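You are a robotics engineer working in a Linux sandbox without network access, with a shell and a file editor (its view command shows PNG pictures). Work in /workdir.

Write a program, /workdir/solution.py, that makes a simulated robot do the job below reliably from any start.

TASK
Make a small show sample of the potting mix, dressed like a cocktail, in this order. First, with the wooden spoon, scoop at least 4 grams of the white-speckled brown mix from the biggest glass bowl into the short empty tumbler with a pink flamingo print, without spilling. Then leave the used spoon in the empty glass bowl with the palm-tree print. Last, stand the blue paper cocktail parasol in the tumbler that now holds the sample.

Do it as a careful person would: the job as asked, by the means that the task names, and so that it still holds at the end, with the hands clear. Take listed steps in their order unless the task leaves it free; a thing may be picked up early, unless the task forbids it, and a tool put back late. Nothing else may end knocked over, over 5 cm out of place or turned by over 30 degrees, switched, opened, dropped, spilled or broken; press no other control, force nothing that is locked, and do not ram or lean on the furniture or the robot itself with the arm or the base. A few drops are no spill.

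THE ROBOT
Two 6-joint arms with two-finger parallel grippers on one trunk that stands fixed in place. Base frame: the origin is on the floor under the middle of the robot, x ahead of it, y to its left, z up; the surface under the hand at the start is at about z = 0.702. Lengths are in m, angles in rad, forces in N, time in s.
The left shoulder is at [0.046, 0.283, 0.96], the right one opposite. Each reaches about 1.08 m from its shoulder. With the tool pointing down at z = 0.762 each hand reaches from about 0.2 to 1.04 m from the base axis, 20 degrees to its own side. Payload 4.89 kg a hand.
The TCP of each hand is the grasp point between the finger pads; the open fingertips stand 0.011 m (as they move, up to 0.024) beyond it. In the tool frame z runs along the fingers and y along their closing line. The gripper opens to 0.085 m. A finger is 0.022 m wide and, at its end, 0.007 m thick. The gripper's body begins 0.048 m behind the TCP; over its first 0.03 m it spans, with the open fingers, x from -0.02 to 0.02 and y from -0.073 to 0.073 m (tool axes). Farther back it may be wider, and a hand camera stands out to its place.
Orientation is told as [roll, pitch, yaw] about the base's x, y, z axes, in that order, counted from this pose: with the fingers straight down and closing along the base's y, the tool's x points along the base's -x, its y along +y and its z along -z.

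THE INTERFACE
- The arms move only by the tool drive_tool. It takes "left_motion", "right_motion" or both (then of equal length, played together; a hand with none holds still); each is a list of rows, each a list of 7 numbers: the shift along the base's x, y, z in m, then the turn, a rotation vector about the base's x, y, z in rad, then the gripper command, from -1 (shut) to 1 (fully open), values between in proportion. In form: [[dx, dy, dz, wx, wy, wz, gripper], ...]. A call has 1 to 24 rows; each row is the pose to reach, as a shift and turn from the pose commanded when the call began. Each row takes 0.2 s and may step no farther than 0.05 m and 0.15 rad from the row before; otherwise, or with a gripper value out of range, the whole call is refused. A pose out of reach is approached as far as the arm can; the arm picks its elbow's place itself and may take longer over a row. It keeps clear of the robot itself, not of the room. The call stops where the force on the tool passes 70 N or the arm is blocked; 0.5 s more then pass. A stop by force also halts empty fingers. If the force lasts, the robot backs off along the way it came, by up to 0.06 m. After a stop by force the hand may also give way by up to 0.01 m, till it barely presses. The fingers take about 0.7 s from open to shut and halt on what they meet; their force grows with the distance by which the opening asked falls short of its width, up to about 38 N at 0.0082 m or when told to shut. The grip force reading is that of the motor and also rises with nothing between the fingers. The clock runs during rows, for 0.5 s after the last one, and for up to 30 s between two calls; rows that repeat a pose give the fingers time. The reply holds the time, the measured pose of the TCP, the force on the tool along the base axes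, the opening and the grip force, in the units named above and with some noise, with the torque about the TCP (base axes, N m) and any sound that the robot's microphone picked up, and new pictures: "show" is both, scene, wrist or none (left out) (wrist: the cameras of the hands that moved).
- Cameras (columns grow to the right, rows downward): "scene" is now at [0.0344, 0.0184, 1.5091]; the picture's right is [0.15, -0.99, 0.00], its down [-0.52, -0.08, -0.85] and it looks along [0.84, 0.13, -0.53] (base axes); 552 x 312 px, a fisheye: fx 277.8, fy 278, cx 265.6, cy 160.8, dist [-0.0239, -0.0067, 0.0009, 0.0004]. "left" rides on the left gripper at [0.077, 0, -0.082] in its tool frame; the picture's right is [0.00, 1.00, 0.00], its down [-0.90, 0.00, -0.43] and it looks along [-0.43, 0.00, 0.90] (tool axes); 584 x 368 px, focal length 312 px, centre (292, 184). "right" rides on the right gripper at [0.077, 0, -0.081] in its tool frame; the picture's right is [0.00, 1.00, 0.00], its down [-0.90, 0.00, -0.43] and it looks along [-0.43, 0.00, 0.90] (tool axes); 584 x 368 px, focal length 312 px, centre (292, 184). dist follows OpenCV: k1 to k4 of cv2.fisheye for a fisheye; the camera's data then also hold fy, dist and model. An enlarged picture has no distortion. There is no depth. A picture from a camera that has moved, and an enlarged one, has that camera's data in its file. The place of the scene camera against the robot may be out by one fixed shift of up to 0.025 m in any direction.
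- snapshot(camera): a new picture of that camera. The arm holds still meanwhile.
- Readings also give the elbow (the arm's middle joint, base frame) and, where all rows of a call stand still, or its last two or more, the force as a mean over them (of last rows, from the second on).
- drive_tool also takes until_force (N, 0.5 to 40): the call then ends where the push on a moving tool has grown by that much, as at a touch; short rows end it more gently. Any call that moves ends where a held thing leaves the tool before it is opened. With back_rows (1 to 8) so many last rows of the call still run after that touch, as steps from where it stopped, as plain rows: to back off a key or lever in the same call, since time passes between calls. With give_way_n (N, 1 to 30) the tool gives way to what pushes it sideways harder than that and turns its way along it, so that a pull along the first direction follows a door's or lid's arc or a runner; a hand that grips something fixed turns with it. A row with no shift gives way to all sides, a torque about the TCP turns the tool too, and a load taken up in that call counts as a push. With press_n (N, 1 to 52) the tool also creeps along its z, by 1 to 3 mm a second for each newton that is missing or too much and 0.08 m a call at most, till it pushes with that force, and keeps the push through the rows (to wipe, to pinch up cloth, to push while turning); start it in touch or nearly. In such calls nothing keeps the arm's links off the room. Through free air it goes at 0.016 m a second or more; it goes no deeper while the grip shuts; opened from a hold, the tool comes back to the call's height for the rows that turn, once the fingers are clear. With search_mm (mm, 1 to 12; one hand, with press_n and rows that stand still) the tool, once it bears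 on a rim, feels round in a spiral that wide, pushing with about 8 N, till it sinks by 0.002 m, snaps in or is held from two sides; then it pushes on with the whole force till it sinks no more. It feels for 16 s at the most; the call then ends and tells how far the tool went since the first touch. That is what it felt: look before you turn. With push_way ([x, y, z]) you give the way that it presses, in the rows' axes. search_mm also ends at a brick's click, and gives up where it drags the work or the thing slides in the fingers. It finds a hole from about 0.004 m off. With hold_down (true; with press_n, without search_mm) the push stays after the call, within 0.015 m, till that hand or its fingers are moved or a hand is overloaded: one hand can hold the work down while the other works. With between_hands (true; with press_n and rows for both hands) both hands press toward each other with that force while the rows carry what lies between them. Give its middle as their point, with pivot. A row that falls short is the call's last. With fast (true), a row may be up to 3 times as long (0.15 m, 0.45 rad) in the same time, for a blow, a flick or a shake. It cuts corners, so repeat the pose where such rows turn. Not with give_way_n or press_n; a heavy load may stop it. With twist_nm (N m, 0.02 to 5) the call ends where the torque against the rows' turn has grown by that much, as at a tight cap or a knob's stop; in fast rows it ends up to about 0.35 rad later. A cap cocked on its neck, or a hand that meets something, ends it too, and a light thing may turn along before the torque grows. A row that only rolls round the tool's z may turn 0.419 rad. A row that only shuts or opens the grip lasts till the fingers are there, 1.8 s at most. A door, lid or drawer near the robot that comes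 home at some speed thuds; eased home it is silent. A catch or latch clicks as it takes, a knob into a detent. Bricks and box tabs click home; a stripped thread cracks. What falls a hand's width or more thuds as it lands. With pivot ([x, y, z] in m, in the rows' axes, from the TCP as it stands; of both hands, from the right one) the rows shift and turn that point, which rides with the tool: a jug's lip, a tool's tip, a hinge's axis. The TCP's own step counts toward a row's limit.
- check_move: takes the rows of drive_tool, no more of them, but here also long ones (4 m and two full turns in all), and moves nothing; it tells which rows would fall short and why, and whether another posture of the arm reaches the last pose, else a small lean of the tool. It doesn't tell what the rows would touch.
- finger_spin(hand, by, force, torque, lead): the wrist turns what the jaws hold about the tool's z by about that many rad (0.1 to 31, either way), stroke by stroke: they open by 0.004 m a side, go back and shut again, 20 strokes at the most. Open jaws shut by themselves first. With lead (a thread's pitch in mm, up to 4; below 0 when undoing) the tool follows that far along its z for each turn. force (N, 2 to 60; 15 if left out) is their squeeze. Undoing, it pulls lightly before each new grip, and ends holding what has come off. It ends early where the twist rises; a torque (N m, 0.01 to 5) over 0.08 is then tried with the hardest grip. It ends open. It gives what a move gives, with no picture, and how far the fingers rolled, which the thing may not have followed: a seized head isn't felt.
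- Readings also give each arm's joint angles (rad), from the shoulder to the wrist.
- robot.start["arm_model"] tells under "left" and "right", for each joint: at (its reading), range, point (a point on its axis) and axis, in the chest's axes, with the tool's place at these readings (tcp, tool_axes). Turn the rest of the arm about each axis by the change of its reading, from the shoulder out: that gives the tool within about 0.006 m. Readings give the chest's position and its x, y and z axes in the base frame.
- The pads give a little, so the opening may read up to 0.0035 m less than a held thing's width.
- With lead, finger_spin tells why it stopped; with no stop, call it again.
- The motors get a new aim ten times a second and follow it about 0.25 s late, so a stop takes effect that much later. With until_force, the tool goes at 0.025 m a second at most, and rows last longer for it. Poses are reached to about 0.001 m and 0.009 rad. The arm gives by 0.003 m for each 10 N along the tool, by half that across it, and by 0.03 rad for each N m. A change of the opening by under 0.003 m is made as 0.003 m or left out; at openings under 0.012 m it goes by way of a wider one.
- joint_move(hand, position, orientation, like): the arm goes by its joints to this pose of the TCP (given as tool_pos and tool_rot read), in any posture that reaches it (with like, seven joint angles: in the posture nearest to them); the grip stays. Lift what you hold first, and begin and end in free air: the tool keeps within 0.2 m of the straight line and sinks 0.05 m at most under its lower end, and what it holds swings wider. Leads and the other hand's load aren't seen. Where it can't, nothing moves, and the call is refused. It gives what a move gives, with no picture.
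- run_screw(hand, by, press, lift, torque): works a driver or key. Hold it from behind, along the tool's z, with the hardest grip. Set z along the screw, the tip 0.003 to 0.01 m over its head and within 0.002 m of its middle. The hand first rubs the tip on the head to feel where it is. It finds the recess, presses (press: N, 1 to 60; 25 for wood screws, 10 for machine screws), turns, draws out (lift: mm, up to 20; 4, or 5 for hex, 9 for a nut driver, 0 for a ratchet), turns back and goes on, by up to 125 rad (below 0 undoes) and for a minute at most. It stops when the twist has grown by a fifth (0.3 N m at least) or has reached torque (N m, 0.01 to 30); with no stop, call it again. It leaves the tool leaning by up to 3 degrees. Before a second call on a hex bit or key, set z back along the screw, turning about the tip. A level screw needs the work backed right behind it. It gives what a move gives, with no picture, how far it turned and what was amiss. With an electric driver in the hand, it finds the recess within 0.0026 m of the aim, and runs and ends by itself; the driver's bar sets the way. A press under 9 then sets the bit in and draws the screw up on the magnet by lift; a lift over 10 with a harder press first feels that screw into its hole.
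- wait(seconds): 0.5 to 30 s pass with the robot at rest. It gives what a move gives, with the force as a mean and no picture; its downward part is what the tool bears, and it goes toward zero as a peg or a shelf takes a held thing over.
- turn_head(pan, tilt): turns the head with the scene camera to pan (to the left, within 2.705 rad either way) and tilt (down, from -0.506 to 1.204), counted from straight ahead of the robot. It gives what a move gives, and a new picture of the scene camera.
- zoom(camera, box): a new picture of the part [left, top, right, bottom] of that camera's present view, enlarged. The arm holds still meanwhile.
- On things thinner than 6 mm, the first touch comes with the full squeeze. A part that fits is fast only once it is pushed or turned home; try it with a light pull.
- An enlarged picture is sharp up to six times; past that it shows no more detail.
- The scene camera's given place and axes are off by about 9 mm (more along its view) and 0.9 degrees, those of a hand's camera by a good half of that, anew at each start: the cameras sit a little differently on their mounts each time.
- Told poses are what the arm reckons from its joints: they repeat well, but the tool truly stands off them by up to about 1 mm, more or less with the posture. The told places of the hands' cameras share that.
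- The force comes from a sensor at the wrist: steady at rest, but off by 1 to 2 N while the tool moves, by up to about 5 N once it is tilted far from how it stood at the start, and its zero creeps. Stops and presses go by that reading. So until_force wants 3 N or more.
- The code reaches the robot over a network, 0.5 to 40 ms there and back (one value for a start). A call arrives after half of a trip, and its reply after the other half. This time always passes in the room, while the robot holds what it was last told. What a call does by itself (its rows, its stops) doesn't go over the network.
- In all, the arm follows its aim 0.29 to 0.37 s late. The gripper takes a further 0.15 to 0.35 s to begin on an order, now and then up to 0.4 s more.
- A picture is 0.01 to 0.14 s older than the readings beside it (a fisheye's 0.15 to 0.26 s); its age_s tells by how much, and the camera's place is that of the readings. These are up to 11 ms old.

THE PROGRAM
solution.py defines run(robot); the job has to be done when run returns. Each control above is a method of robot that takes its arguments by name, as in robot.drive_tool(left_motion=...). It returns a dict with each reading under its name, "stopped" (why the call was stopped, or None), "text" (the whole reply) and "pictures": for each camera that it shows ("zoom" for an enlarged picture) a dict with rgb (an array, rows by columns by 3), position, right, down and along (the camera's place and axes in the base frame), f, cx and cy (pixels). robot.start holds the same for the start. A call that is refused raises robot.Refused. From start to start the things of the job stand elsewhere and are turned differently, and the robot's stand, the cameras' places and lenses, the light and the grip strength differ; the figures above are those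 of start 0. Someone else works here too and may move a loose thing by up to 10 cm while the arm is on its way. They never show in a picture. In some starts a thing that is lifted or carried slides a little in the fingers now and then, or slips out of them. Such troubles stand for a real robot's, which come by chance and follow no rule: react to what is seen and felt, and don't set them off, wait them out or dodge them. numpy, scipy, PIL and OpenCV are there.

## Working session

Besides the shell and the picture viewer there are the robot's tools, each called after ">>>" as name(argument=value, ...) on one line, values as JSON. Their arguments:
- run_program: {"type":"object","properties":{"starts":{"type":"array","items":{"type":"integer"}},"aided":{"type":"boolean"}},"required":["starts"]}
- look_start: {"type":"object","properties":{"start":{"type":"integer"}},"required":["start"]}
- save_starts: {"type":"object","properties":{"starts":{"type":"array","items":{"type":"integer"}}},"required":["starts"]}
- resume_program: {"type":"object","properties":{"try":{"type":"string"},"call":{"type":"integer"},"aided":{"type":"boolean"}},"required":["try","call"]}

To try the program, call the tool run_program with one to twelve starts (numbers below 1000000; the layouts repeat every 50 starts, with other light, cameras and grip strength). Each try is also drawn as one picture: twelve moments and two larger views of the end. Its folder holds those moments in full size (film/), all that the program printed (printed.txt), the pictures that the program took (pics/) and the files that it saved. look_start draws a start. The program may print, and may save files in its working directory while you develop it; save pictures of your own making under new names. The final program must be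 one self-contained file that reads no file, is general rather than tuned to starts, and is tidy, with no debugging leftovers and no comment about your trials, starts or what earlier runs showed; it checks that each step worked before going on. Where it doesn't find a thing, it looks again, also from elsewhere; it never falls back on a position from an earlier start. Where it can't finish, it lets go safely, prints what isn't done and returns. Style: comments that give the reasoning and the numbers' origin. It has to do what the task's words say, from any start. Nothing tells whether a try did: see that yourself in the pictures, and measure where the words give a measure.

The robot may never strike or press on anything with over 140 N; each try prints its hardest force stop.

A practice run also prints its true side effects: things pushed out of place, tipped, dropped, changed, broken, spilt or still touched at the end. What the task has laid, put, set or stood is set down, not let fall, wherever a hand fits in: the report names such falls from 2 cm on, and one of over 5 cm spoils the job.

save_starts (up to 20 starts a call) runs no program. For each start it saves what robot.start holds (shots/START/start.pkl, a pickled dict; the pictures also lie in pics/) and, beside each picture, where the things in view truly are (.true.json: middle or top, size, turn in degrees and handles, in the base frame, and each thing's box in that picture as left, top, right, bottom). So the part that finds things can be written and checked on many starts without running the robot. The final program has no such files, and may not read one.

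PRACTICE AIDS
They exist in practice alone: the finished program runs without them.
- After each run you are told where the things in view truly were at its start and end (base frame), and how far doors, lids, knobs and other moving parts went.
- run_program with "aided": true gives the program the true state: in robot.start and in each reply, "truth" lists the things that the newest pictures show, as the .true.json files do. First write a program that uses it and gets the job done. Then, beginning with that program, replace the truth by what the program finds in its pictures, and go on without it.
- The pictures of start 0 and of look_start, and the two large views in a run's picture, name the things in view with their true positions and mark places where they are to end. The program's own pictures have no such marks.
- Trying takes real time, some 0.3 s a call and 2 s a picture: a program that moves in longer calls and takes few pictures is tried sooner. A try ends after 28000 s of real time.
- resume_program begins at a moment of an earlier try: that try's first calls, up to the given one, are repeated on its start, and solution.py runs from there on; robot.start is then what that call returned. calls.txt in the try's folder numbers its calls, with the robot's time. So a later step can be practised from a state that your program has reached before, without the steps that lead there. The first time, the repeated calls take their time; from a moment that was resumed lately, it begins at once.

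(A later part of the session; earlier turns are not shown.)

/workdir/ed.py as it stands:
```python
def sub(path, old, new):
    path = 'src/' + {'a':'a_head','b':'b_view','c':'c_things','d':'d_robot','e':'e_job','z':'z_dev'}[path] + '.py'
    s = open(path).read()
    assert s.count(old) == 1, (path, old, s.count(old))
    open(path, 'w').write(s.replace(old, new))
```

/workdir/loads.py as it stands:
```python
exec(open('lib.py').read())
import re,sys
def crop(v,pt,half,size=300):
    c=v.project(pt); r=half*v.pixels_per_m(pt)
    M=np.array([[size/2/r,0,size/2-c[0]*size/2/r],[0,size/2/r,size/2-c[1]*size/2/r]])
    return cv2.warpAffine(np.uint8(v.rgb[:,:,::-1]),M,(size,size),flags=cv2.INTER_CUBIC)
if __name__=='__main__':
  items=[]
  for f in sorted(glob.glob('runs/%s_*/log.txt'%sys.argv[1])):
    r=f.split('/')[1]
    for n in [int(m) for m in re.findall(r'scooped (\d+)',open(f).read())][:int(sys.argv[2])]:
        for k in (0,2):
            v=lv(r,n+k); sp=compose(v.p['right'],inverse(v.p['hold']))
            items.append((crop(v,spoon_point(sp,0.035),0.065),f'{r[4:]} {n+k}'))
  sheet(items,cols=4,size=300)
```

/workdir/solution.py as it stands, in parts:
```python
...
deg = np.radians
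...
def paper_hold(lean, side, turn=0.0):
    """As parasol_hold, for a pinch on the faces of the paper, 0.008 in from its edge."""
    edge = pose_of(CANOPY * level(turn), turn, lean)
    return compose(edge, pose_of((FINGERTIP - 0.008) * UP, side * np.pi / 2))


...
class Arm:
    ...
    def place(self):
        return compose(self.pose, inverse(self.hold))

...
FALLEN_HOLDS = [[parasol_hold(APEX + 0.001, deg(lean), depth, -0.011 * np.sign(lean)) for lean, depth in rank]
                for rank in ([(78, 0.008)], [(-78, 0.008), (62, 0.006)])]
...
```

```bash
cd /workdir && sed -n 275,312p src/e_job.py; cat src/d_robot.py
```

```text
        """Take the resting spoon to a bowl. If the hold doesn't suit both ends of
        the way, the spoon is only moved to where there is room for another."""
        arm, glassware = self.right, self.glassware_near(spoon_point(self.spoon), views[0])
        holds = self.carrying_holds(glassware, views)
        ahead, _, pitch = RESTS[glass]
        through = self.first_in_reach(holds, *self.tip_way(glass, [(ahead, glass.rim + 0.012, pitch)]))
        hold = self.first_in_reach(holds) if through is None else through
        if hold is None or not self.grip_spoon(hold):
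            return
        if self.bowl_with(self.spoon) is None:
            arm.move(arm.place + pose_of(self.way_out(glassware) + 0.003 * UP), touch=4)
            arm.move(raised(arm.place, 0.2), pace=0.7)
            self.check_hold(self.head.look(spoon_point(arm.place), 0.22))
            if hold[4] - arm.hold[4] > deg(20):
                # It has swung far down, so the hold is too weak. The table swings it back.
                self.bad_grips.append(gripper_at(compose(self.spoon, hold)).mean(0))
                arm.hold = hold
                return arm.put_back()
        if through is not None:
            with suppress(OutOfReach):
                return self.lay_spoon(glass)

        def cost(pose):
            hands = [gripper_at(compose(pose, h)) for h in (hold, spoon_hold(0.22, 0, 0.02))]
            return crowding(np.vstack([spoon_rim(pose), *hands]), glassware, views)

        flat = pose_of(at(self.spoon, TABLE + HANDLE), self.spoon[3])
        aside = min((flat + pose_of(shift) for shift in square(0.08, 0.02).reshape(-1, 3)), key=cost)
        arm.travel(raised(aside, 0.03), pace=0.7)
        self.spoon = arm.put(aside)

    def check_hold(self, view):
        """Allow for how the spoon now sits in the hand. Partly hidden by the gripper,
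        it gives a quality of 0.16 or more, while a chance fit is mostly under 0.1."""
        hold, quality = fit_hold(view, self.right.pose, self.right.hold)
        if quality > 0.12:
            self.right.hold = hold

# ---------------------------------------------------------------- the robot

def gripper_shell():
    """Points on the gripper and on its camera's underside, in the hand's axes,
    with the fingers open just enough for the spoon's handle."""
    heights = np.arange(0, 0.141, 0.005)
    bends = (0, 0.030, 0.046, 0.086, 0.100, 0.110)  # above the fingertips
    across = np.interp(heights, bends, (0.021, 0.023, 0.047, 0.067, 0.067, 0.038))
    along = np.interp(heights, bends, (0.011, 0.011, 0.015, 0.020, 0.020, 0.038))
    layers = [square(1, 0.2) * (x, y, 0) + (z - FINGERTIP) * UP for x, y, z in zip(along, across, heights)]
    layers.append(square(0.02, 0.004) + CAMERA_AT - 0.012 * UP)
    return np.reshape(layers, (-1, 3))


GRIPPER = gripper_shell()


def gripper_at(hand):
    return hand[:3] + turn_of(hand).apply(GRIPPER)


def clearance(points, glassware):
    """The least distance of the points from any (glass, middle); below zero,
    they meet it. Nothing gets under a bowl's flare from above, so its outside
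    counts as upright, while its inside narrows by 0.3 of the depth."""
    gaps = []
    for glass, middle in glassware:
        out = np.linalg.norm(points[:, :2] - middle[:2], axis=1) - glass.radius
        above = points[:, 2] - glass.rim
        beside = np.maximum(out, 0.3 * np.minimum(above, 0) - out) - 0.002
        gaps.append(np.where((beside > 0) & (above > 0), np.hypot(beside, above), np.maximum(beside, above)))
    return np.min(gaps)


def crowding(points, glassware, views):
    """A cost for bringing these points among the things on the table; endless if
    they meet a glass. Other things are no taller than the glassware, and a place
    is surely free of them where a camera sees bare wood, or the parasol, behind it."""
    room = clearance(points, glassware)
    free = np.max([view.has(colour, points) for view in views for colour in ("wood", "blue")], 0)
    doubt = np.mean((points[:, 2] < BIG.rim) * (1 - free))
    return 7 * doubt + 100 * max(0, 0.012 - room) if room > 0.002 else np.inf


def enlarged(robot, camera, lens, offset, reach):
    """An enlarged picture of the square at offset from the lens's centre."""
    size = np.array(lens["rgb"].shape[1::-1])
    reach = min(reach, size.min() / 2)
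    middle = np.clip(offset + (lens["cx"], lens["cy"]), reach, size - reach)
    box = [int(edge) for edge in (*(middle - reach), *(middle + reach))]
    return robot.zoom(camera=camera, box=box)["pictures"]["zoom"]


class Head:
    """The scene camera. It takes in the whole table without turning, so one
    correction holds for all its pictures."""

    def __init__(self, robot):
        self.robot = robot
        self.lens = robot.turn_head(pan=0.0, tilt=0.85)["pictures"]["scene"]
        self.error = (np.eye(3), np.zeros(3))

    def picture(self, point, half):
        sight = point - self.lens["position"]
        x, y, z = (sight @ self.lens[k] for k in ("right", "down", "along"))
        # In a fisheye, the distance from the centre goes with the angle.
        offset = self.lens["f"] * np.arctan2(np.hypot(x, y), z) * unit([x, y + 1e-9])
        return enlarged(self.robot, "scene", self.lens, offset, self.lens["f"] * half / np.linalg.norm(sight))

    def look(self, point, half):
        return View(self.picture(point, half), *self.error)

    def match(self, places):
        """Correct the camera by rims whose places are known. The rims fit better
        as the correction improves, so it is repeated. Gives whether all agree."""
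        pictures = [self.picture(place, glass.radius + 0.08) for glass, place in places.items()]
        eye = np.array(self.lens["position"])
        for _ in range(3):
            turn, shift = self.error
            seen = np.array([find_rims(View(picture, turn, shift), glass, place, 0.06)[0][0]
                             for picture, (glass, place) in zip(pictures, places.items())])
            self.error, agreed = head_error(eye, (seen - eye - shift) @ turn + eye, np.array([*places.values()]))
        return agreed


class Arm:
    """One arm with its gripper and camera. Moves are given as poses of the thing
    that it holds, or of the hand while that is empty."""

    def __init__(self, robot, side):
        self.robot, self.side = robot, side
        self.lens = robot.start["pictures"][side]
        self.mount = pose_of()
        self.outward = 1 if side == "left" else -1
        self.shoulder = np.array([0.046, 0.283 * self.outward, 0.96])
        # Beside the work and out of the head camera's way.
        self.rest = pose_of((0.40, 0.45 * self.outward, 1.12))
        self.width = OPEN
        self.release()
        self.note(robot.start)

    def release(self):
        self.hold = pose_of()  # the hand's pose in the held thing's axes
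        self.taken_at = None   # that thing's pose when it was taken
        self.cruise = 0.97     # the least height for travel; it clears the plant by the bowls

    @property
    def place(self):
        return compose(self.pose, inverse(self.hold))

    def wrist_joints(self, hand):
        """The two joints behind a hand, as in the arm's model: one 0.242 up the fingers,
        and the forearm's end 0.1 from it, across them in the arm's upright plane."""
        up = axes_of(hand)[:, 2]
        wrist = hand[:3] + 0.242 * up
        return wrist, wrist + 0.1 * unit(np.cross(up, np.cross(UP, wrist - self.shoulder)))

    def note(self, reply):
        self.pose = np.r_[reply[self.side + "_tool_pos"], reply[self.side + "_tool_rot"][::-1]]
        self.gap = reply[self.side + "_opening"]

    def rows(self, poses):
        turns = (turn_of(poses) * turn_of(self.pose).inv()).as_rotvec()
        grip = np.full((len(poses), 1), 2 * self.width / OPEN - 1)
        return {self.side + "_motion": np.hstack([poses[:, :3] - self.pose[:3], turns, grip]).tolist()}

    def drive(self, poses, **options):
        """One call. Gives False if it ended at a touch that was asked for."""
        reply = self.robot.drive_tool(**self.rows(poses), **options)
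        self.note(reply)
        stopped = reply["stopped"] or ""
        # Shut on nothing, the opening reads under 0.001; on paper, 0.0015.
        if self.taken_at is not None and ("left the tool" in stopped or self.gap < 0.001):
            self.release()
            raise Slipped
        if "as much as was asked" in stopped:
            return False
        if stopped or np.linalg.norm(self.pose[:3] - poses[-1, :3]) > 0.015:
            raise GiveUp(f"the {self.side} arm stopped short ({stopped or 'out of reach'})")
        return True

    def curve(self, waypoints):
        """The hand's smooth way through waypoints, as a function on 0 to 1."""
        knots = np.array([self.place, *waypoints])
        # The wrist can't turn through the heading that points back at its shoulder.
        ahead = -0.3 * self.outward
        knots[:, 3] = (knots[:, 3] - ahead + np.pi) % (2 * np.pi) + ahead - np.pi
        marks = np.cumsum(np.r_[0, 0.3 + np.maximum(row_sizes(knots), row_sizes(compose(knots, self.hold)))])
        way = PchipInterpolator(marks / marks[-1], knots)
        return lambda shares: compose(way(shares), self.hold)

    def reaches(self, *waypoints):
        poses = self.curve(waypoints)(np.linspace(0, 1, 25)[1:])
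        return "every row is in reach" in self.robot.check_move(**self.rows(poses))["text"]

    def move(self, *waypoints, pace=0.9, touch=None):
        """Move at no more than pace times the top speed. Each call starts and ends
        gently. With touch, stop at so many N, and give False if that happened."""
        if not self.reaches(*waypoints):
            raise OutOfReach(f"a place is out of the {self.side} arm's reach")
        way = self.curve(waypoints)
        for count in itertools.count(2):
            calls = -(-count // 24)
            eased = (1 - np.cos(np.linspace(0, np.pi, -(-count // calls) + 1)[1:])) / 2
            poses = way((np.arange(calls)[:, None] + eased).ravel() / calls)
            if row_sizes(np.vstack([self.pose, poses])).max() <= pace:
                break
        options = {"until_force": touch} if touch else {}
        return all(self.drive(part, **options) for part in np.split(poses, calls))

    def route(self, target, height=None):
        """Waypoints up, across and down. Up there, the lower pitch keeps the wrist
        nearer, which spares reach; where that cramps the arm, it goes level instead.
        A move with no climb spares reach by going half way before it turns."""
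        height = height or self.cruise
        ends = [p for p in (self.place, target) if p[2] < height - 0.01 and apart(self.place, target) > 0.03]
        way = [*(pose_of(at(p, height), p[3], min(p[4], target[4]), p[5]) for p in ends), target]
        if self.reaches(*way):
            return way
        half_way = pose_of(at((self.place + target) / 2, self.place[2]), *self.place[3:])
        return [*([pose_of(at(p, height), p[3]) for p in ends] or [half_way]), target]

    def travel(self, target, pace=0.9, touch=None):
        """As move, along a route. A touch is only felt for on the way down."""
        way = self.route(target)
        if touch and len(way) > 1:
            self.move(*way[:-1], pace=pace)
            way = way[-1:]
        return self.move(*way, pace=pace, touch=touch)

    def fingers(self, width):
        self.release()
        self.width = width
        self.drive(np.tile(self.pose, (4, 1)))

    def take(self, hold, least, most):
        """Shut on a thing. Gives whether the opening lies in this range; if not, it opens again."""
        width = self.width
        self.fingers(0)
        if not least < self.gap < most:
            self.fingers(width)
            return False
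        self.hold = hold
        self.taken_at = self.place
        return True

    def put(self, place):
        """Set the held thing down from above, let go of it and rise."""
        self.move(place, touch=3)
        place = self.place
        self.fingers(AJAR)
        self.move(raised(self.pose, 0.1))
        return place

    def put_back(self):
        """Return the held thing, if possible high enough for it to hang loose on the way."""
        above = raised(self.taken_at, 0.1)
        high = self.route(above, height=1.07)
        self.move(*(high if self.reaches(*high) else self.route(above)), pace=0.6)
        self.put(self.taken_at)

    def park(self):
        if apart(self.pose, self.rest) > 0.01:
            self.travel(self.rest)

    def look(self, point=None, half=None):
        """The camera's whole view, or an enlarged one around a point."""
        axes = axes_of(self.pose) @ CAMERA_AXES
        if point is None:
            picture = self.robot.snapshot(camera=self.side)["pictures"][self.side]
        else:
            local = (point - self.pose[:3] - axes_of(self.pose) @ CAMERA_AT) @ axes
            scale = self.lens["f"] / local[2]
            picture = enlarged(self.robot, self.side, self.lens, scale * local[:2], scale * half)
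        return View(picture, axes @ axes_of(self.mount) @ axes.T, axes @ self.mount[:3])

    def face(self, point):
        """Bring the camera to look at a point, from a height that keeps the fingers
        over the plants: down on near things, and at a slant on far ones. Gives
        False, and stays, if that is out of reach."""
        slant = np.clip(1.3 * (point[0] - 0.4), 0, 0.8)
        distance = max(0.3, (1.08 - point[2]) / np.cos(slant))
        # The camera looks 0.45 rad off the fingers; 0.4 keeps the point clear of them.
        camera = compose(pose_of(point, pitch=-slant), pose_of(distance * UP, pitch=0.4))
        hand = compose(camera, pose_of(-CAMERA_AT))
        if not self.reaches(*self.route(hand)):
            return False
        self.width = OPEN
        self.travel(hand)
        return True

    def step(self, shift):
        """Shift the hand for a second view, if that is in reach."""
        aside = self.pose + pose_of(shift)
        return self.reaches(aside) and self.move(aside)

    def calibrate(self):
        """Picture the open fingers against three parts of the table."""
        pictures = []
        for y, pitch in ((0.30, 0.6), (0.38, 0.8), (0.45, 0.5)):
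            self.move(pose_of((0.36, y * self.outward, 1.08), pitch=pitch))
            pictures.append(self.robot.snapshot(camera=self.side)["pictures"][self.side])
        self.mount = mount_error(pictures, (pictures[-1]["position"] - self.pose[:3]) @ axes_of(self.pose))
        self.park()


def row_sizes(poses):
    """The steps between poses, as shares of a row's limits (0.05 m, 0.15 rad)."""
    return np.maximum(np.linalg.norm(np.diff(poses[:, :3], axis=0), axis=1) / 0.05,
                      (turn_of(poses[1:]) * turn_of(poses[:-1]).inv()).magnitude() / 0.15)
```

```bash
cd /workdir && cat src/a_head.py src/c_things.py; cat exp_drop5.py; cat t45.py
```

```text
"""Scoop a sample of potting mix into the flamingo tumbler, leave the spoon in
the empty palm-tree bowl, and stand the paper parasol in the tumbler.

The right hand works the spoon and the left hand the parasol. Things are found
by fitting their outlines to pictures. A hand camera measures them first; the
head camera is then matched to those measurements and watches the work, since
things may be moved meanwhile and held things may slide or slip.

Lengths are in m and angles in rad. Sizes of things were measured in
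pictures; sizes of the gripper come from the robot's description.
"""
import itertools
from collections import namedtuple
from contextlib import suppress
from functools import cached_property

import cv2
import numpy as np
from scipy.interpolate import PchipInterpolator
from scipy.optimize import least_squares
from scipy.spatial.transform import Rotation

deg = np.radians
UP = np.array([0.0, 0.0, 1.0])
TABLE = 0.702

# Glassware: the radius of the rim's middle line, the rim's height, and the
# radius of the floor, which lies 0.009 above the table in all of them.
Glass = namedtuple("Glass", "name radius rim floor")
BIG = Glass("big bowl", 0.1120, TABLE + 0.113, 0.060)
EMPTY = Glass("empty bowl", 0.0835, TABLE + 0.081, 0.048)
SMALL = Glass("small bowl", 0.0705, TABLE + 0.073, 0.040)
TUMBLER = Glass("tumbler", 0.0350, TABLE + 0.085, 0.033)
FLOOR = TABLE + 0.009
MIX = TABLE + 0.063           # the surface of the mix in the big bowl
GRAIN = 0.011                 # a grain's diameter

SPOON_LENGTH = 0.299
SPOON_HEAD = (0.0425, 0.024)  # half axes of its oval head
NECK = 0.13                   # from the tip, enough to take in head and neck
HANDLE = 0.006                # half the handle's thickness

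CANOPY = 0.0314               # radius of the parasol's paper
KNOB = 0.004                  # thickness of the knob on top of it
APEX = 0.0113                 # the paper's peak, above the plane of its edge
STICK_TIP = 0.082             # below that plane
MIDDLE = 0.032                # likewise; no part is over 0.05 from this point

# A hand's axes: z runs up the fingers, y along their closing line, and x away
# from the camera. At zero angles they are the base's axes.
OPEN = 0.085
AJAR = 0.028                  # enough to pass over the spoon's handle
FINGERTIP = 0.024             # beyond the TCP, when nearly shut
CAMERA_AT = np.array([-0.077, 0.0, 0.082])  # give or take 0.01
CAMERA_AXES = np.array([(0, 1, 0), (0.902, 0, 0.432), (0.432, 0, -0.902)]).T


class GiveUp(Exception):
    """The job can't go on safely."""


class OutOfReach(GiveUp):
    """A move was not begun, since the arm couldn't finish it."""


class Slipped(Exception):
    """The held thing has left the fingers."""


# ---------------------------------------------------------------- geometry

# A pose is (x, y, z, heading, pitch, roll); a positive pitch dips its x axis.

def pose_of(place=(0, 0, 0), heading=0.0, pitch=0.0, roll=0.0):
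    return np.array([*place, heading, pitch, roll], float)


def turn_of(pose):
    return Rotation.from_euler("ZYX", pose[..., 3:])


def axes_of(pose):
    return turn_of(pose).as_matrix()


def compose(pose, step):
    """The pose that step, given in the axes of pose, leads to."""
    angles = (turn_of(pose) * turn_of(step)).as_euler("ZYX")
    return np.concatenate([pose[..., :3] + turn_of(pose).apply(step[..., :3]), angles], -1)


def inverse(pose):
    back = turn_of(pose).inv()
    return np.concatenate([-back.apply(pose[..., :3]), back.as_euler("ZYX")], -1)


def raised(pose, by):
    return pose + pose_of(by * UP)


def unit(v):
    v = np.asarray(v, float)
    return v / np.linalg.norm(v, axis=-1, keepdims=True)


def level(heading):
    """The horizontal unit vector with this heading."""
    return np.array([np.cos(heading), np.sin(heading), 0.0])


def at(place, height):
    return np.array([place[0], place[1], height])


def apart(a, b):
    """Distance on the table's plan."""
    return float(np.hypot(a[0] - b[0], a[1] - b[1]))


def circle(radius, count=72):
    """Points and tangents of a level circle about the origin."""
    angles = np.arange(count) * 2 * np.pi / count
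    c, s = np.cos(angles), np.sin(angles)
    return radius * np.stack([c, s, 0 * c], -1), np.stack([-s, c, 0 * c], -1)


def square(half, cell):
    """A grid of points on a level square about the origin."""
    x, y = np.meshgrid(*[np.arange(-half, half + cell / 2, cell)] * 2)
    return np.dstack([x, y, 0 * x])


def disc(radius):
    points = square(radius, radius / 50)
    return points[np.linalg.norm(points, axis=-1) < radius]


def climb(score, start, steps, halvings=3):
    """Pattern search for the best score; score takes many guesses at once."""
    best, steps = np.array(start, float), np.array(steps, float)
    moves = np.array(list(itertools.product(*[(0, -1, 1) if s else (0,) for s in steps])))
    for _ in range(halvings + 1):
        for _ in range(8):
            scores = score(best + moves * steps)
            pick = int(np.argmax(scores))
            best = best + moves[pick] * steps
            if pick == 0:
                break
        steps = steps / 2
    return best, float(scores[pick])


# ---------------------------------------------------------------- glassware

def fit_rim(view, glass, place):
    """Refine the middle of a rim. Gives it, and how much of the rim shows."""
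    points, tangents = circle(glass.radius)
    best = at(place, glass.rim)
    for scale in (0.005, 0.0025):
        best, quality = climb(lambda g: view.edges(g[:, None] + points, tangents, scale).mean(1),
                              best, [scale / 2, scale / 2, 0])
    return best, quality


def find_rims(view, glass, place, half, count=4):
    """Rims of this size near a place, as (middle, quality), the best first."""
    peaks = scan(view, at(place, glass.rim), half, [circle(glass.radius, 120)], count)
    return sorted((fit_rim(view, glass, p) for p, _ in peaks), key=lambda fit: -fit[1])


def print_share(view, glass, middle, colour):
    """The share of the glass's wall that shows this colour."""
    wall = [at(middle, FLOOR + k * (glass.rim - FLOOR))
            + circle(glass.floor + np.sqrt(k) * (glass.radius - glass.floor), 120)[0]
            for k in np.linspace(0.2, 0.9, 20)]
    return view.has(colour, np.array(wall)).mean()


def is_described(view, glass, middle):
    """Whether the glass at this place is the one that the task describes."""
    if glass is BIG:
        mix = at(middle, MIX) + disc(0.07)
        return view.has("brown", mix).mean() > 0.25 and view.has("white", mix).mean() > 0.03
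    # The table shows through an empty one, half way up even if its floor glares.
    # Over 0.4 of that looks plain, against about 0.15 in one full of grains.
    inside = at(middle, FLOOR + 0.04) + disc(glass.floor)
    empty = view.has("wood", inside).mean() > 0.25 and view.has("plain", inside).mean() > 0.3
    # A print takes up 0.04 of the wall or more, and a third of that where glare pales it.
    return empty and print_share(view, glass, middle, "green" if glass is EMPTY else "pink") > 0.005


def count_grains(view, middle):
    """A count of the grains in the tumbler, seen from above, that errs low:
    hidden grains are missed, and white ones, which look like glints, left out."""
    share = view.has("brown", at(middle, FLOOR + GRAIN) + disc(TUMBLER.floor)).mean()
    return share * (2 * TUMBLER.floor / GRAIN) ** 2


# ---------------------------------------------------------------- spoon

# The spoon's pose is that of its tip, on the handle's middle line. Its x axis
# points out of the tip, and the head's hollow faces along its z axis.

# Its postures at rest, as the height of the head's middle and the pitch. At a bowl
# it leans in with its handle on the rim, or is propped up with its neck on the rim.
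FLAT = (TABLE + HANDLE, 0.0)
POSTURES = {BIG: [(MIX + 0.008, deg(22)), (BIG.rim + 0.025, deg(-30))],
            EMPTY: [(FLOOR + 0.022, deg(29)), (EMPTY.rim + 0.022, deg(-22))]}


def spoon_point(pose, back=SPOON_LENGTH / 2):
    """The point of the handle's middle line this far behind the tip."""
    return pose[:3] - back * axes_of(pose)[:, 0]


def spoon_outline(poses, eye, length=SPOON_LENGTH):
    """Silhouette points and tangents for many poses, seen from eye."""
    axes = axes_of(poses).transpose(0, 2, 1)
    tip, along = poses[:, None, :3], axes[:, :1]
    a, b = SPOON_HEAD
    angles = np.linspace(-2.8, 2.8, 40)  # the neck takes the rest of the oval
    c, s = np.cos(angles), np.sin(angles)
    points = [tip + np.stack([a * (c - 1), b * s, 0 * c + 0.005], -1) @ axes]
    tangents = [unit(np.stack([-a * s, b * c, 0 * c], -1)) @ axes]
    back = np.arange(0.09, length - 0.008, 0.01)[:, None]
    middle = tip - back * along
    # The handle widens from 0.011 at the neck to 0.013 at its end.
    side = unit(np.cross(along, middle - eye)) * (0.0049 + 0.0054 * back)
    for sign in (1, -1):
        points.append(middle + sign * side)
        tangents.append(np.broadcast_to(along, middle.shape))
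    return np.concatenate(points, 1), np.concatenate(tangents, 1)


def spoon_rim(pose):
    """Points round the spoon as seen from above."""
    return spoon_outline(pose[None], pose[:3] + UP)[0][0]


def spoon_match(views, poses, scale):
    return np.mean([v.edges(*spoon_outline(poses, v.eye), scale).mean(1) for v in views], 0)


def fit_spoon(views, pose):
    """Refine the pose of a resting spoon; gives it and the fit's quality. Its
    height and pitch stay as they are unless there are two views to tell them."""
    to_tip = pose_of((SPOON_LENGTH / 2, 0, 0))
    best = compose(pose, -to_tip)
    free = len(views) > 1

    def score(middles, scale):
        sunk = TABLE - middles[:, 2] + SPOON_LENGTH / 2 * abs(np.sin(middles[:, 4]))
        return spoon_match(views, compose(middles, to_tip), scale) - 20 * np.maximum(sunk, 0)

    for scale in (0.005, 0.002):
        steps = scale * np.array([0.5, 0.5, 0.5 * free, 4, 4 * free, 0])
        best, quality = climb(lambda g: score(g, scale), best, steps)
    pose = compose(best, to_tip)
    # Other things can have such an outline, but not its colour as well.
    line = spoon_point(pose, np.linspace(0.01, SPOON_LENGTH)[:, None])
    return pose, quality * min(1, min(view.has("wood", line).mean() for view in views) / 0.6)


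def measure_spoon(views, pose):
    """As fit_spoon, from a view from above and another. Seen aslant on the table,
    its shadow can pass for it, so if it may be lying flat the first view decides."""
    pose, quality = fit_spoon(views, pose)
    tip, end = (views[0].on_plane(views[0].project(spoon_point(pose, back)), TABLE + HANDLE)
                for back in (0, SPOON_LENGTH))
    flat, _ = fit_spoon(views[:1], pose_of(tip, np.arctan2(tip[1] - end[1], tip[0] - end[0])))
    return flat if spoon_match(views, flat[None], 0.002)[0] > 0.7 * quality else pose, quality


def posture_of(pose):
    return spoon_point(pose, SPOON_HEAD[0])[2], pose[4]


def find_spoons(view, place, half, posture):
    """Spoons in this posture near a place, as (pose, quality), the best first.
    The head and neck are looked for first."""
    height, pitch = posture
    to_tip = pose_of((SPOON_HEAD[0], 0, 0))
    poses = compose(np.array([pose_of(heading=h, pitch=pitch) for h in deg(np.arange(0, 360, 7.5))]), to_tip)
    middle = at(place, height)
    shapes = []
    for points, tangents in zip(*spoon_outline(poses, view.eye - middle, NECK)):
        flat, ahead = (view.on_plane(view.project(middle + p), height) - middle
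                       for p in (points, points + 1e-3 * tangents))
        shapes.append((flat, unit(ahead - flat)))
    fits = [fit_spoon([view], poses[k] + pose_of(spot)) for spot, k in scan(view, middle, half, shapes, 5)]
    return sorted(fits, key=lambda fit: -fit[1])


def spoon_hold(back, lean, depth):
    """The hand's pose in the spoon's axes: it grips this far behind the tip,
    leans toward the handle's end, and has the handle depth beyond its TCP."""
    back, lean, depth = np.broadcast_arrays(back, lean, depth)
    return np.stack([-back - depth * np.sin(lean), 0 * back, depth * np.cos(lean),
                     0 * back, -lean, 0 * back], -1)


def fit_hold(view, hand, hold):
    """Refine the hand's hold on the spoon; gives it and the fit's quality. The
    spoon may have slid or pivoted between the pads. Its depth can't be told
    from the camera's own error, so a shift across it is let be."""
    lean = -hold[4]
    back, depth = -hold[0] - hold[2] * np.tan(lean), hold[2] / np.cos(lean)
    across = pose_of(unit(np.cross(axes_of(compose(hand, inverse(hold)))[:, 0], hand[:3] - view.eye)))

    def score(g, scale):
        poses = compose(hand, inverse(spoon_hold(g[:, 0], g[:, 1], depth)))
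        # Seen from behind, a slide looks much like a pivot, so a change has to earn
        # its keep: least for a slide backward, which is the way that the mix pushes.
        slide, pivot = g[:, 0] - back, abs(g[:, 1] - lean)
        doubt = np.maximum(9 * slide, -3 * slide) + 0.3 * np.minimum(pivot, 0.15) + 0.02 * (g[:, 2] / 0.004) ** 2
        return spoon_match([view], poses + g[:, 2:] * across, scale) - doubt

    guesses = np.array(list(itertools.product(back + np.arange(-0.024, 0.013, 0.003),
                                              lean + deg(np.arange(-9, 48, 1.5)),
                                              np.arange(-0.004, 0.005, 0.002))))
    best = guesses[np.argmax(score(guesses, 0.003))]
    best, quality = climb(lambda g: score(g, 0.002), best, [0.001, 0.01, 0.001])
    return spoon_hold(best[0], best[1], depth), quality


# ---------------------------------------------------------------- parasol

# The parasol's pose is that of the middle of its paper's edge; its z axis runs
# up the stick.

COMPASS = circle(1, 48)[0][:, :2]
PAPER = np.vstack([circle(CANOPY)[0], APEX * UP])
# With its middle at this height it just clears the bowls, and doesn't fall far if it slips.
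CARRY = BIG.rim + 0.06


def canopy_reach(view):
    """How far the largest blue patch reaches, in pixels, in each direction of the
    compass; or None. A patch that runs out of the picture doesn't count, since
    its size is unknown."""
    blue = np.uint8(view.masks["blue"])
    # From below, the ribs cut the paper into sectors, which are joined again.
    joint = np.ones((max(5, int(np.sqrt(blue.sum()) / 7)) | 1,) * 2)
    patches, _ = cv2.findContours(cv2.morphologyEx(blue, cv2.MORPH_CLOSE, joint),
                                  cv2.RETR_EXTERNAL, cv2.CHAIN_APPROX_SIMPLE)
    corner = np.array(blue.shape[::-1]) - 1
    edge = max((p for p in patches if np.all((p > 0) & (p < corner))), key=cv2.contourArea, default=None)
    if edge is None or cv2.contourArea(edge) < 40:
        return None
    # However blurred, the true edge lies half way between the tones on its two sides.
    patch = cv2.fillConvexPoly(0 * blue, cv2.convexHull(edge), 1)
    near, around = (cv2.dilate(patch, np.ones((size, size))) > 0 for size in (5, 13))
    tone = blur(view.rgb[..., 2] - view.rgb[..., 0], 0.7)
    half = (np.median(tone[patch * blue > 0]) + np.median(tone[around & ~near])) / 2
    pixels = np.argwhere(near & (tone > max(half, 5)))[:, ::-1] + 0.5
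    return (pixels @ COMPASS.T).max(0) if len(pixels) else None


def guess_canopy(view):
    """A rough place from one view, or None. The paper's width tells its distance."""
    reach = canopy_reach(view)
    if reach is None:
        return None
    pixel, width = 2 * reach @ COMPASS / len(COMPASS), (reach + np.roll(reach, len(COMPASS) // 2)).max()
    place = view.eye + view.rays(pixel) * 2 * CANOPY * view.focal / width
    return place if place[2] > TABLE + 0.02 else view.on_plane(pixel, TABLE + 0.02)


def likeness(views, pose):
    """What speaks for this pose of the parasol, apart from the paper's outline, which is much
    the same either way up. From the side the stick shows; the top is all paper, while the
    ribs leave 0.7 of the underside; and one end of it rests on the table, or not far above."""
    middle, axes = pose[:3], axes_of(pose)
    stick = middle - np.linspace(0.03, 0.075, 20)[:, None] * axes[:, 2]
    paper = middle + disc(0.8 * CANOPY) @ axes.T
    low_end = middle[2] + min(APEX * axes[2, 2], -STICK_TIP * axes[2, 2])
    return sum(view.edges(stick, axes[:, 2], 0.004).mean()
               + 2 * unit(view.eye - middle) @ axes[:, 2] * (view.has("bluish", paper).mean() - 0.84)
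               for view in views) - 10 * abs(low_end - TABLE)


def fit_canopy(views, poses):
    """Refine guesses of the parasol's pose. Gives the likeliest, and the usual miss of
    the paper's outline, which is endless where too little paper shows. One view
    can't tell which way it leans, so that is only fitted to two or more."""
    reaches = [canopy_reach(view) for view in views]
    if any(reach is None for reach in reaches):
        return poses[0], np.inf
    free = np.eye(6)[[0, 1, 2, 4, 5] if len(views) > 1 else [0, 1, 2]]

    def refine(pose):
        def misfit(x):
            guess = compose(pose, x @ free)
            paper = guess[:3] + turn_of(guess).apply(PAPER)
            return np.concatenate([((view.project(paper) @ COMPASS.T).max(0) - reach) / view.pixels_per_m(pose[:3])
                                   for view, reach in zip(views, reaches)])

        rough = least_squares(misfit, np.zeros(len(free)))
        # Where fingers hide the paper's edge, the outline's miss counts for little.
        fit = least_squares(misfit, rough.x, loss="cauchy", f_scale=0.0003)
        pose, misses = compose(pose, fit.x @ free), np.abs(fit.fun)
        # A mean miss of 0.0005 weighs as much as a stick in plain view.
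        return likeness(views, pose) - np.minimum(misses, 0.002).mean() / 0.0005, pose, np.median(misses)

    _, pose, miss = max(map(refine, poses), key=lambda fit: fit[0])
    # Edge-on, the paper's thin ends don't show, and it seems farther off than it is.
    facing = max(abs(unit(view.eye - pose[:3]) @ axes_of(pose)[:, 2]) for view in views)
    return pose, miss if facing > 0.2 else np.inf


def measure_canopy(views, place):
    """As fit_canopy, for a parasol that may stand, lie or be upside down."""
    leans = itertools.product(range(0, 360, 90), (30, 70, 110, 150))
    return fit_canopy(views, [pose_of(place, *deg(lean)) for lean in leans])


def tilt_of(pose):
    return np.arccos(np.clip(axes_of(pose)[2, 2], -1, 1))


def carrying(hand, hold):
    """The hand's pose, moved up or down to carry the parasol in it."""
    middle = compose(compose(hand, inverse(hold)), pose_of(-MIDDLE * UP))
    return raised(hand, CARRY - middle[2])


def parasol_hold(height, lean, depth=0.0, aside=0.0):
    """The hand's pose in the parasol's axes: its fingers lean this far from the stick,
    meet it at this height with their middle so far aside, and go depth beyond it."""
    return compose(pose_of(height * UP, pitch=lean), pose_of((aside, 0, FINGERTIP - depth)))


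def paper_hold(lean, side, turn=0.0):
    """As parasol_hold, for a pinch on the faces of the paper, 0.008 in from its edge."""
    edge = pose_of(CANOPY * level(turn), turn, lean)
    return compose(edge, pose_of((FINGERTIP - 0.008) * UP, side * np.pi / 2))


def flattened(hold):
    """What becomes of a hold on the paper as the fingers shut, since the parasol
    turns till its paper lies flat between them. None for any other hold."""
    edge = compose(hold, pose_of((0.008 - FINGERTIP) * UP))
    if np.hypot(*edge[:2]) < CANOPY / 2:
        return None
    return paper_hold(np.arctan2(CANOPY, -APEX), np.sign(axes_of(hold)[2, 1]), np.arctan2(edge[1], edge[0]))


def drawing_out(pose):
    """The standing parasol's way out of its glass, whose rim is no higher than the
    paper's peak. From a tall one it leans over as it comes, so that it stays low."""
    x, y, _ = axes_of(pose)[:, 2]
    pivot = pose[:3] + 0.008 * UP
    more = max(0, min(deg(72), np.arccos(np.clip((CARRY - pivot[2]) / 0.065, 0, 1))) - tilt_of(pose))
    way = []
    for drawn, share in ((0.035, 0), (0.065, 0.5), (0.097, 1)):
        turn = Rotation.from_rotvec(share * more * unit([-y, x + 1e-9, 0])) * turn_of(pose)
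        way.append(np.r_[pivot + turn.apply(drawn * UP), turn.as_euler("ZYX")])
    return way

def run(robot):
    spy = Spy(robot); j = Job(spy); arm = j.left
    patch(Job, 'take_parasol', lambda r, s, p, slack: print('miss' if r is None else 'P' if flattened(r) is not None else 'S' if r[2] < 0 else 'L%d' % dg(r[4]) if tilt_of(p) > 0.8 else 'K', end=' '))
    patch(Job, 'lay_parasol', lambda r, s, h: print('laid', end=' '))
    Slipped.__init__ = lambda s: print('LOST', end=' ')
    def state():
        arm.park(); j.head.look(np.array([0.6, 0.05, 0.75]), 0.4); t = DEV['truth']['paper cocktail parasol']; return t['centre'], t['tilt']
    try:
        arm.calibrate(); j.right.park()
        j.head.look(np.array([0.6, -0.05, 0.75]), 0.4)
        j.places = {g: at(tc(n), g.rim) for g, n in NAMES.items()}; j.head.match(j.places)
        j.head.look(np.array([0.8, 0.05, 0.75]), 0.4); a = at(tc('paper cocktail parasol')[:2] - (0.10, 0.008), 0.89)
        rng = np.random.default_rng(int(abs(a[0] * 1e4) + j.places[TUMBLER][0] * 1e5 + robot.start['pictures']['scene']['rgb'].sum() % 1000))
        for k, share in enumerate([0, *rng.uniform(-0.02, 0.14, DROPS)]):
            hold = None
            for _ in range(4):
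                with suppress(Slipped):
                    hold = j.take_parasol(j.find_parasol(), 0.002)
                if hold is not None: break
            b = at(j.places[TUMBLER], 0.94); p = a + share * (b - a) + (0, rng.uniform(-0.03, 0.02), 0); d = unit(b - a)
            with suppress(Slipped):
                if k: arm.travel(carrying(pose_of(p - 0.02 * d, pitch=-1.1 * (1 - share)), hold))
                arm.release(); arm.width = 0.0
                rows = arm.rows(np.array([arm.pose + pose_of(k * d) for k in (0.005, 0.02, 0.05, 0.09, 0.12, 0.14)]))
                for r in rows['left_motion'][int(k > 0):]: r[6] = -0.6
                arm.note(spy.drive_tool(**rows))
            arm.fingers(0.03); s = state(); log('DROPPED', share, s); print('dropped %.2f' % share, s, end=' ')
            t0 = DEV['t']; j.bad_grips = []
            j.stand_parasol(); print('ok', state()[1], int(DEV['t'] - t0))
    except Exception: traceback.print_exc(file=LOG); print(traceback.format_exc()[-120:])
import sys,re,glob
for f in sorted(glob.glob('runs/%s_*/log.txt'%sys.argv[1])):
    L=[re.sub(' +',' ',l).strip() for l in open(f)]; out=[]; n=0; print('==',f.split('/')[1],end='')
    for l in L:
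        if 'DROPPED' in l: print('\n  D',l.split('(')[1][:-1],end=': '); on=1; n=0
        elif 'canopy' in l and ' 2 [' in l and n==0: last=re.search(r'\[(.*?)\]',l)[1]
        elif 'easiest 8' in l:
            n=1; c=0; m=re.search(r'easiest 8 (\S+) (\S+) \[(.*)\]',l)
            print('(%s) '%last if last!=globals().get('pl') else '', ('%s/%d[%s]'%(m[1],float(m[2]),','.join('%d'%float(x) for x in m[3].split()))) if m else 'None',end='',sep=''); pl=last
        elif n and 'canopy' in l and re.search(r'canopy (\d+)',l)[1]!=globals().get('pv'): c+=1; pv=re.search(r'canopy (\d+)',l)[1]
        elif n and 'stop:' in l: print('!%d'%c if 'force' in l else '!held',end='')
        elif n and 'parasol taken' in l: print('+' if 'True' in l else '',end=' '); n=0
    print()
```

```bash
cd /workdir && python3 - <<'E'
from ed import sub
sub('e', """FALLEN_HOLDS += [[paper_hold(deg(lean), side) for lean in (55, 70, 90, 110) for side in (1, -1)]]
""", "")
sub('e', """(0.06, 0.007), (0.012, 0.005))]
""", """(0.06, 0.007), (0.012, 0.005))]
# The last resort is the paper's edge. That hold only serves to move it to a better place.
FALLEN_HOLDS.insert(5, [paper_hold(deg(lean), side) for lean in (75, 90, 110) for side in (1, -1)])
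""")
E
./mk.sh && (echo DROPS=2; cat exp_drop5.py) >> solution.py; cat mk.sh; cat t43.py
```

```text
1589 solution.py
#!/bin/sh
# ./mk.sh  -> dev build ; ./mk.sh final -> final build
if [ "$1" = final ]; then cat src/[a-y]_*.py > solution.py; else cat src/*_*.py > solution.py; fi
python3 -c "import ast;ast.parse(open('solution.py').read())" && wc -l solution.py
exec(open('loads.py').read().split("if __name__")[0])
r,n=sys.argv[1],int(sys.argv[2])
vs=[lv(r,n-1),lv(r,n)]; view=lv(r,n+1)
pose,miss=measure_canopy(vs,guess_canopy(vs[0])); print(pose,miss)
j=Job.__new__(Job); j.places={g:view.p['places'][g.name] for g in (BIG,EMPTY,TUMBLER)}; j.bad_grips=[]
arm=Arm.__new__(Arm); arm.shoulder=np.array([0.046,0.283,0.96]); arm.rest=pose_of((0.4,0.45,1.12))
gl=j.glassware_near(pose,view); print([(g.name,p) for g,p in gl])
out=[];t0=time.time()
for rank,holds in enumerate(FALLEN_HOLDS):
  for hold in holds:
    for t in range(0,360,5):
        h=compose(pose_of(heading=deg(t)),hold); hand=compose(pose,h); pts=gripper_at(hand); w,f=arm.wrist_joints(hand)
        if pts[:,2].min()<TABLE+0.001 or f[2]<TUMBLER.rim+0.06 or not deg(-150)<hand[3]<deg(120): continue
        cr=[crowding(pts+b*axes_of(hand)[:,2],gl,[view]) for b in (0,0.06,0.12)]
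        c=[0.5*rank,2*np.linalg.norm(axes_of(hand)[:,2]-unit(UP+unit(view.eye-pose[:3]))),0.2*abs(hand[3]),2*apart(w,arm.rest),*cr]
        out.append((sum(c),rank,np.degrees(hold[3:]).round(),np.degrees(hand[3:]).round(),np.round(c,2)))
for o in sorted(out,key=lambda o:o[0])[:7]: print('%.2f'%o[0],*o[1:])
sheet([(np.uint8(v.rgb[:,:,::-1]),str(k)) for k,v in enumerate([*vs,view,lv(r,n+2)])],cols=2,size=600)
print(time.time()-t0)
```

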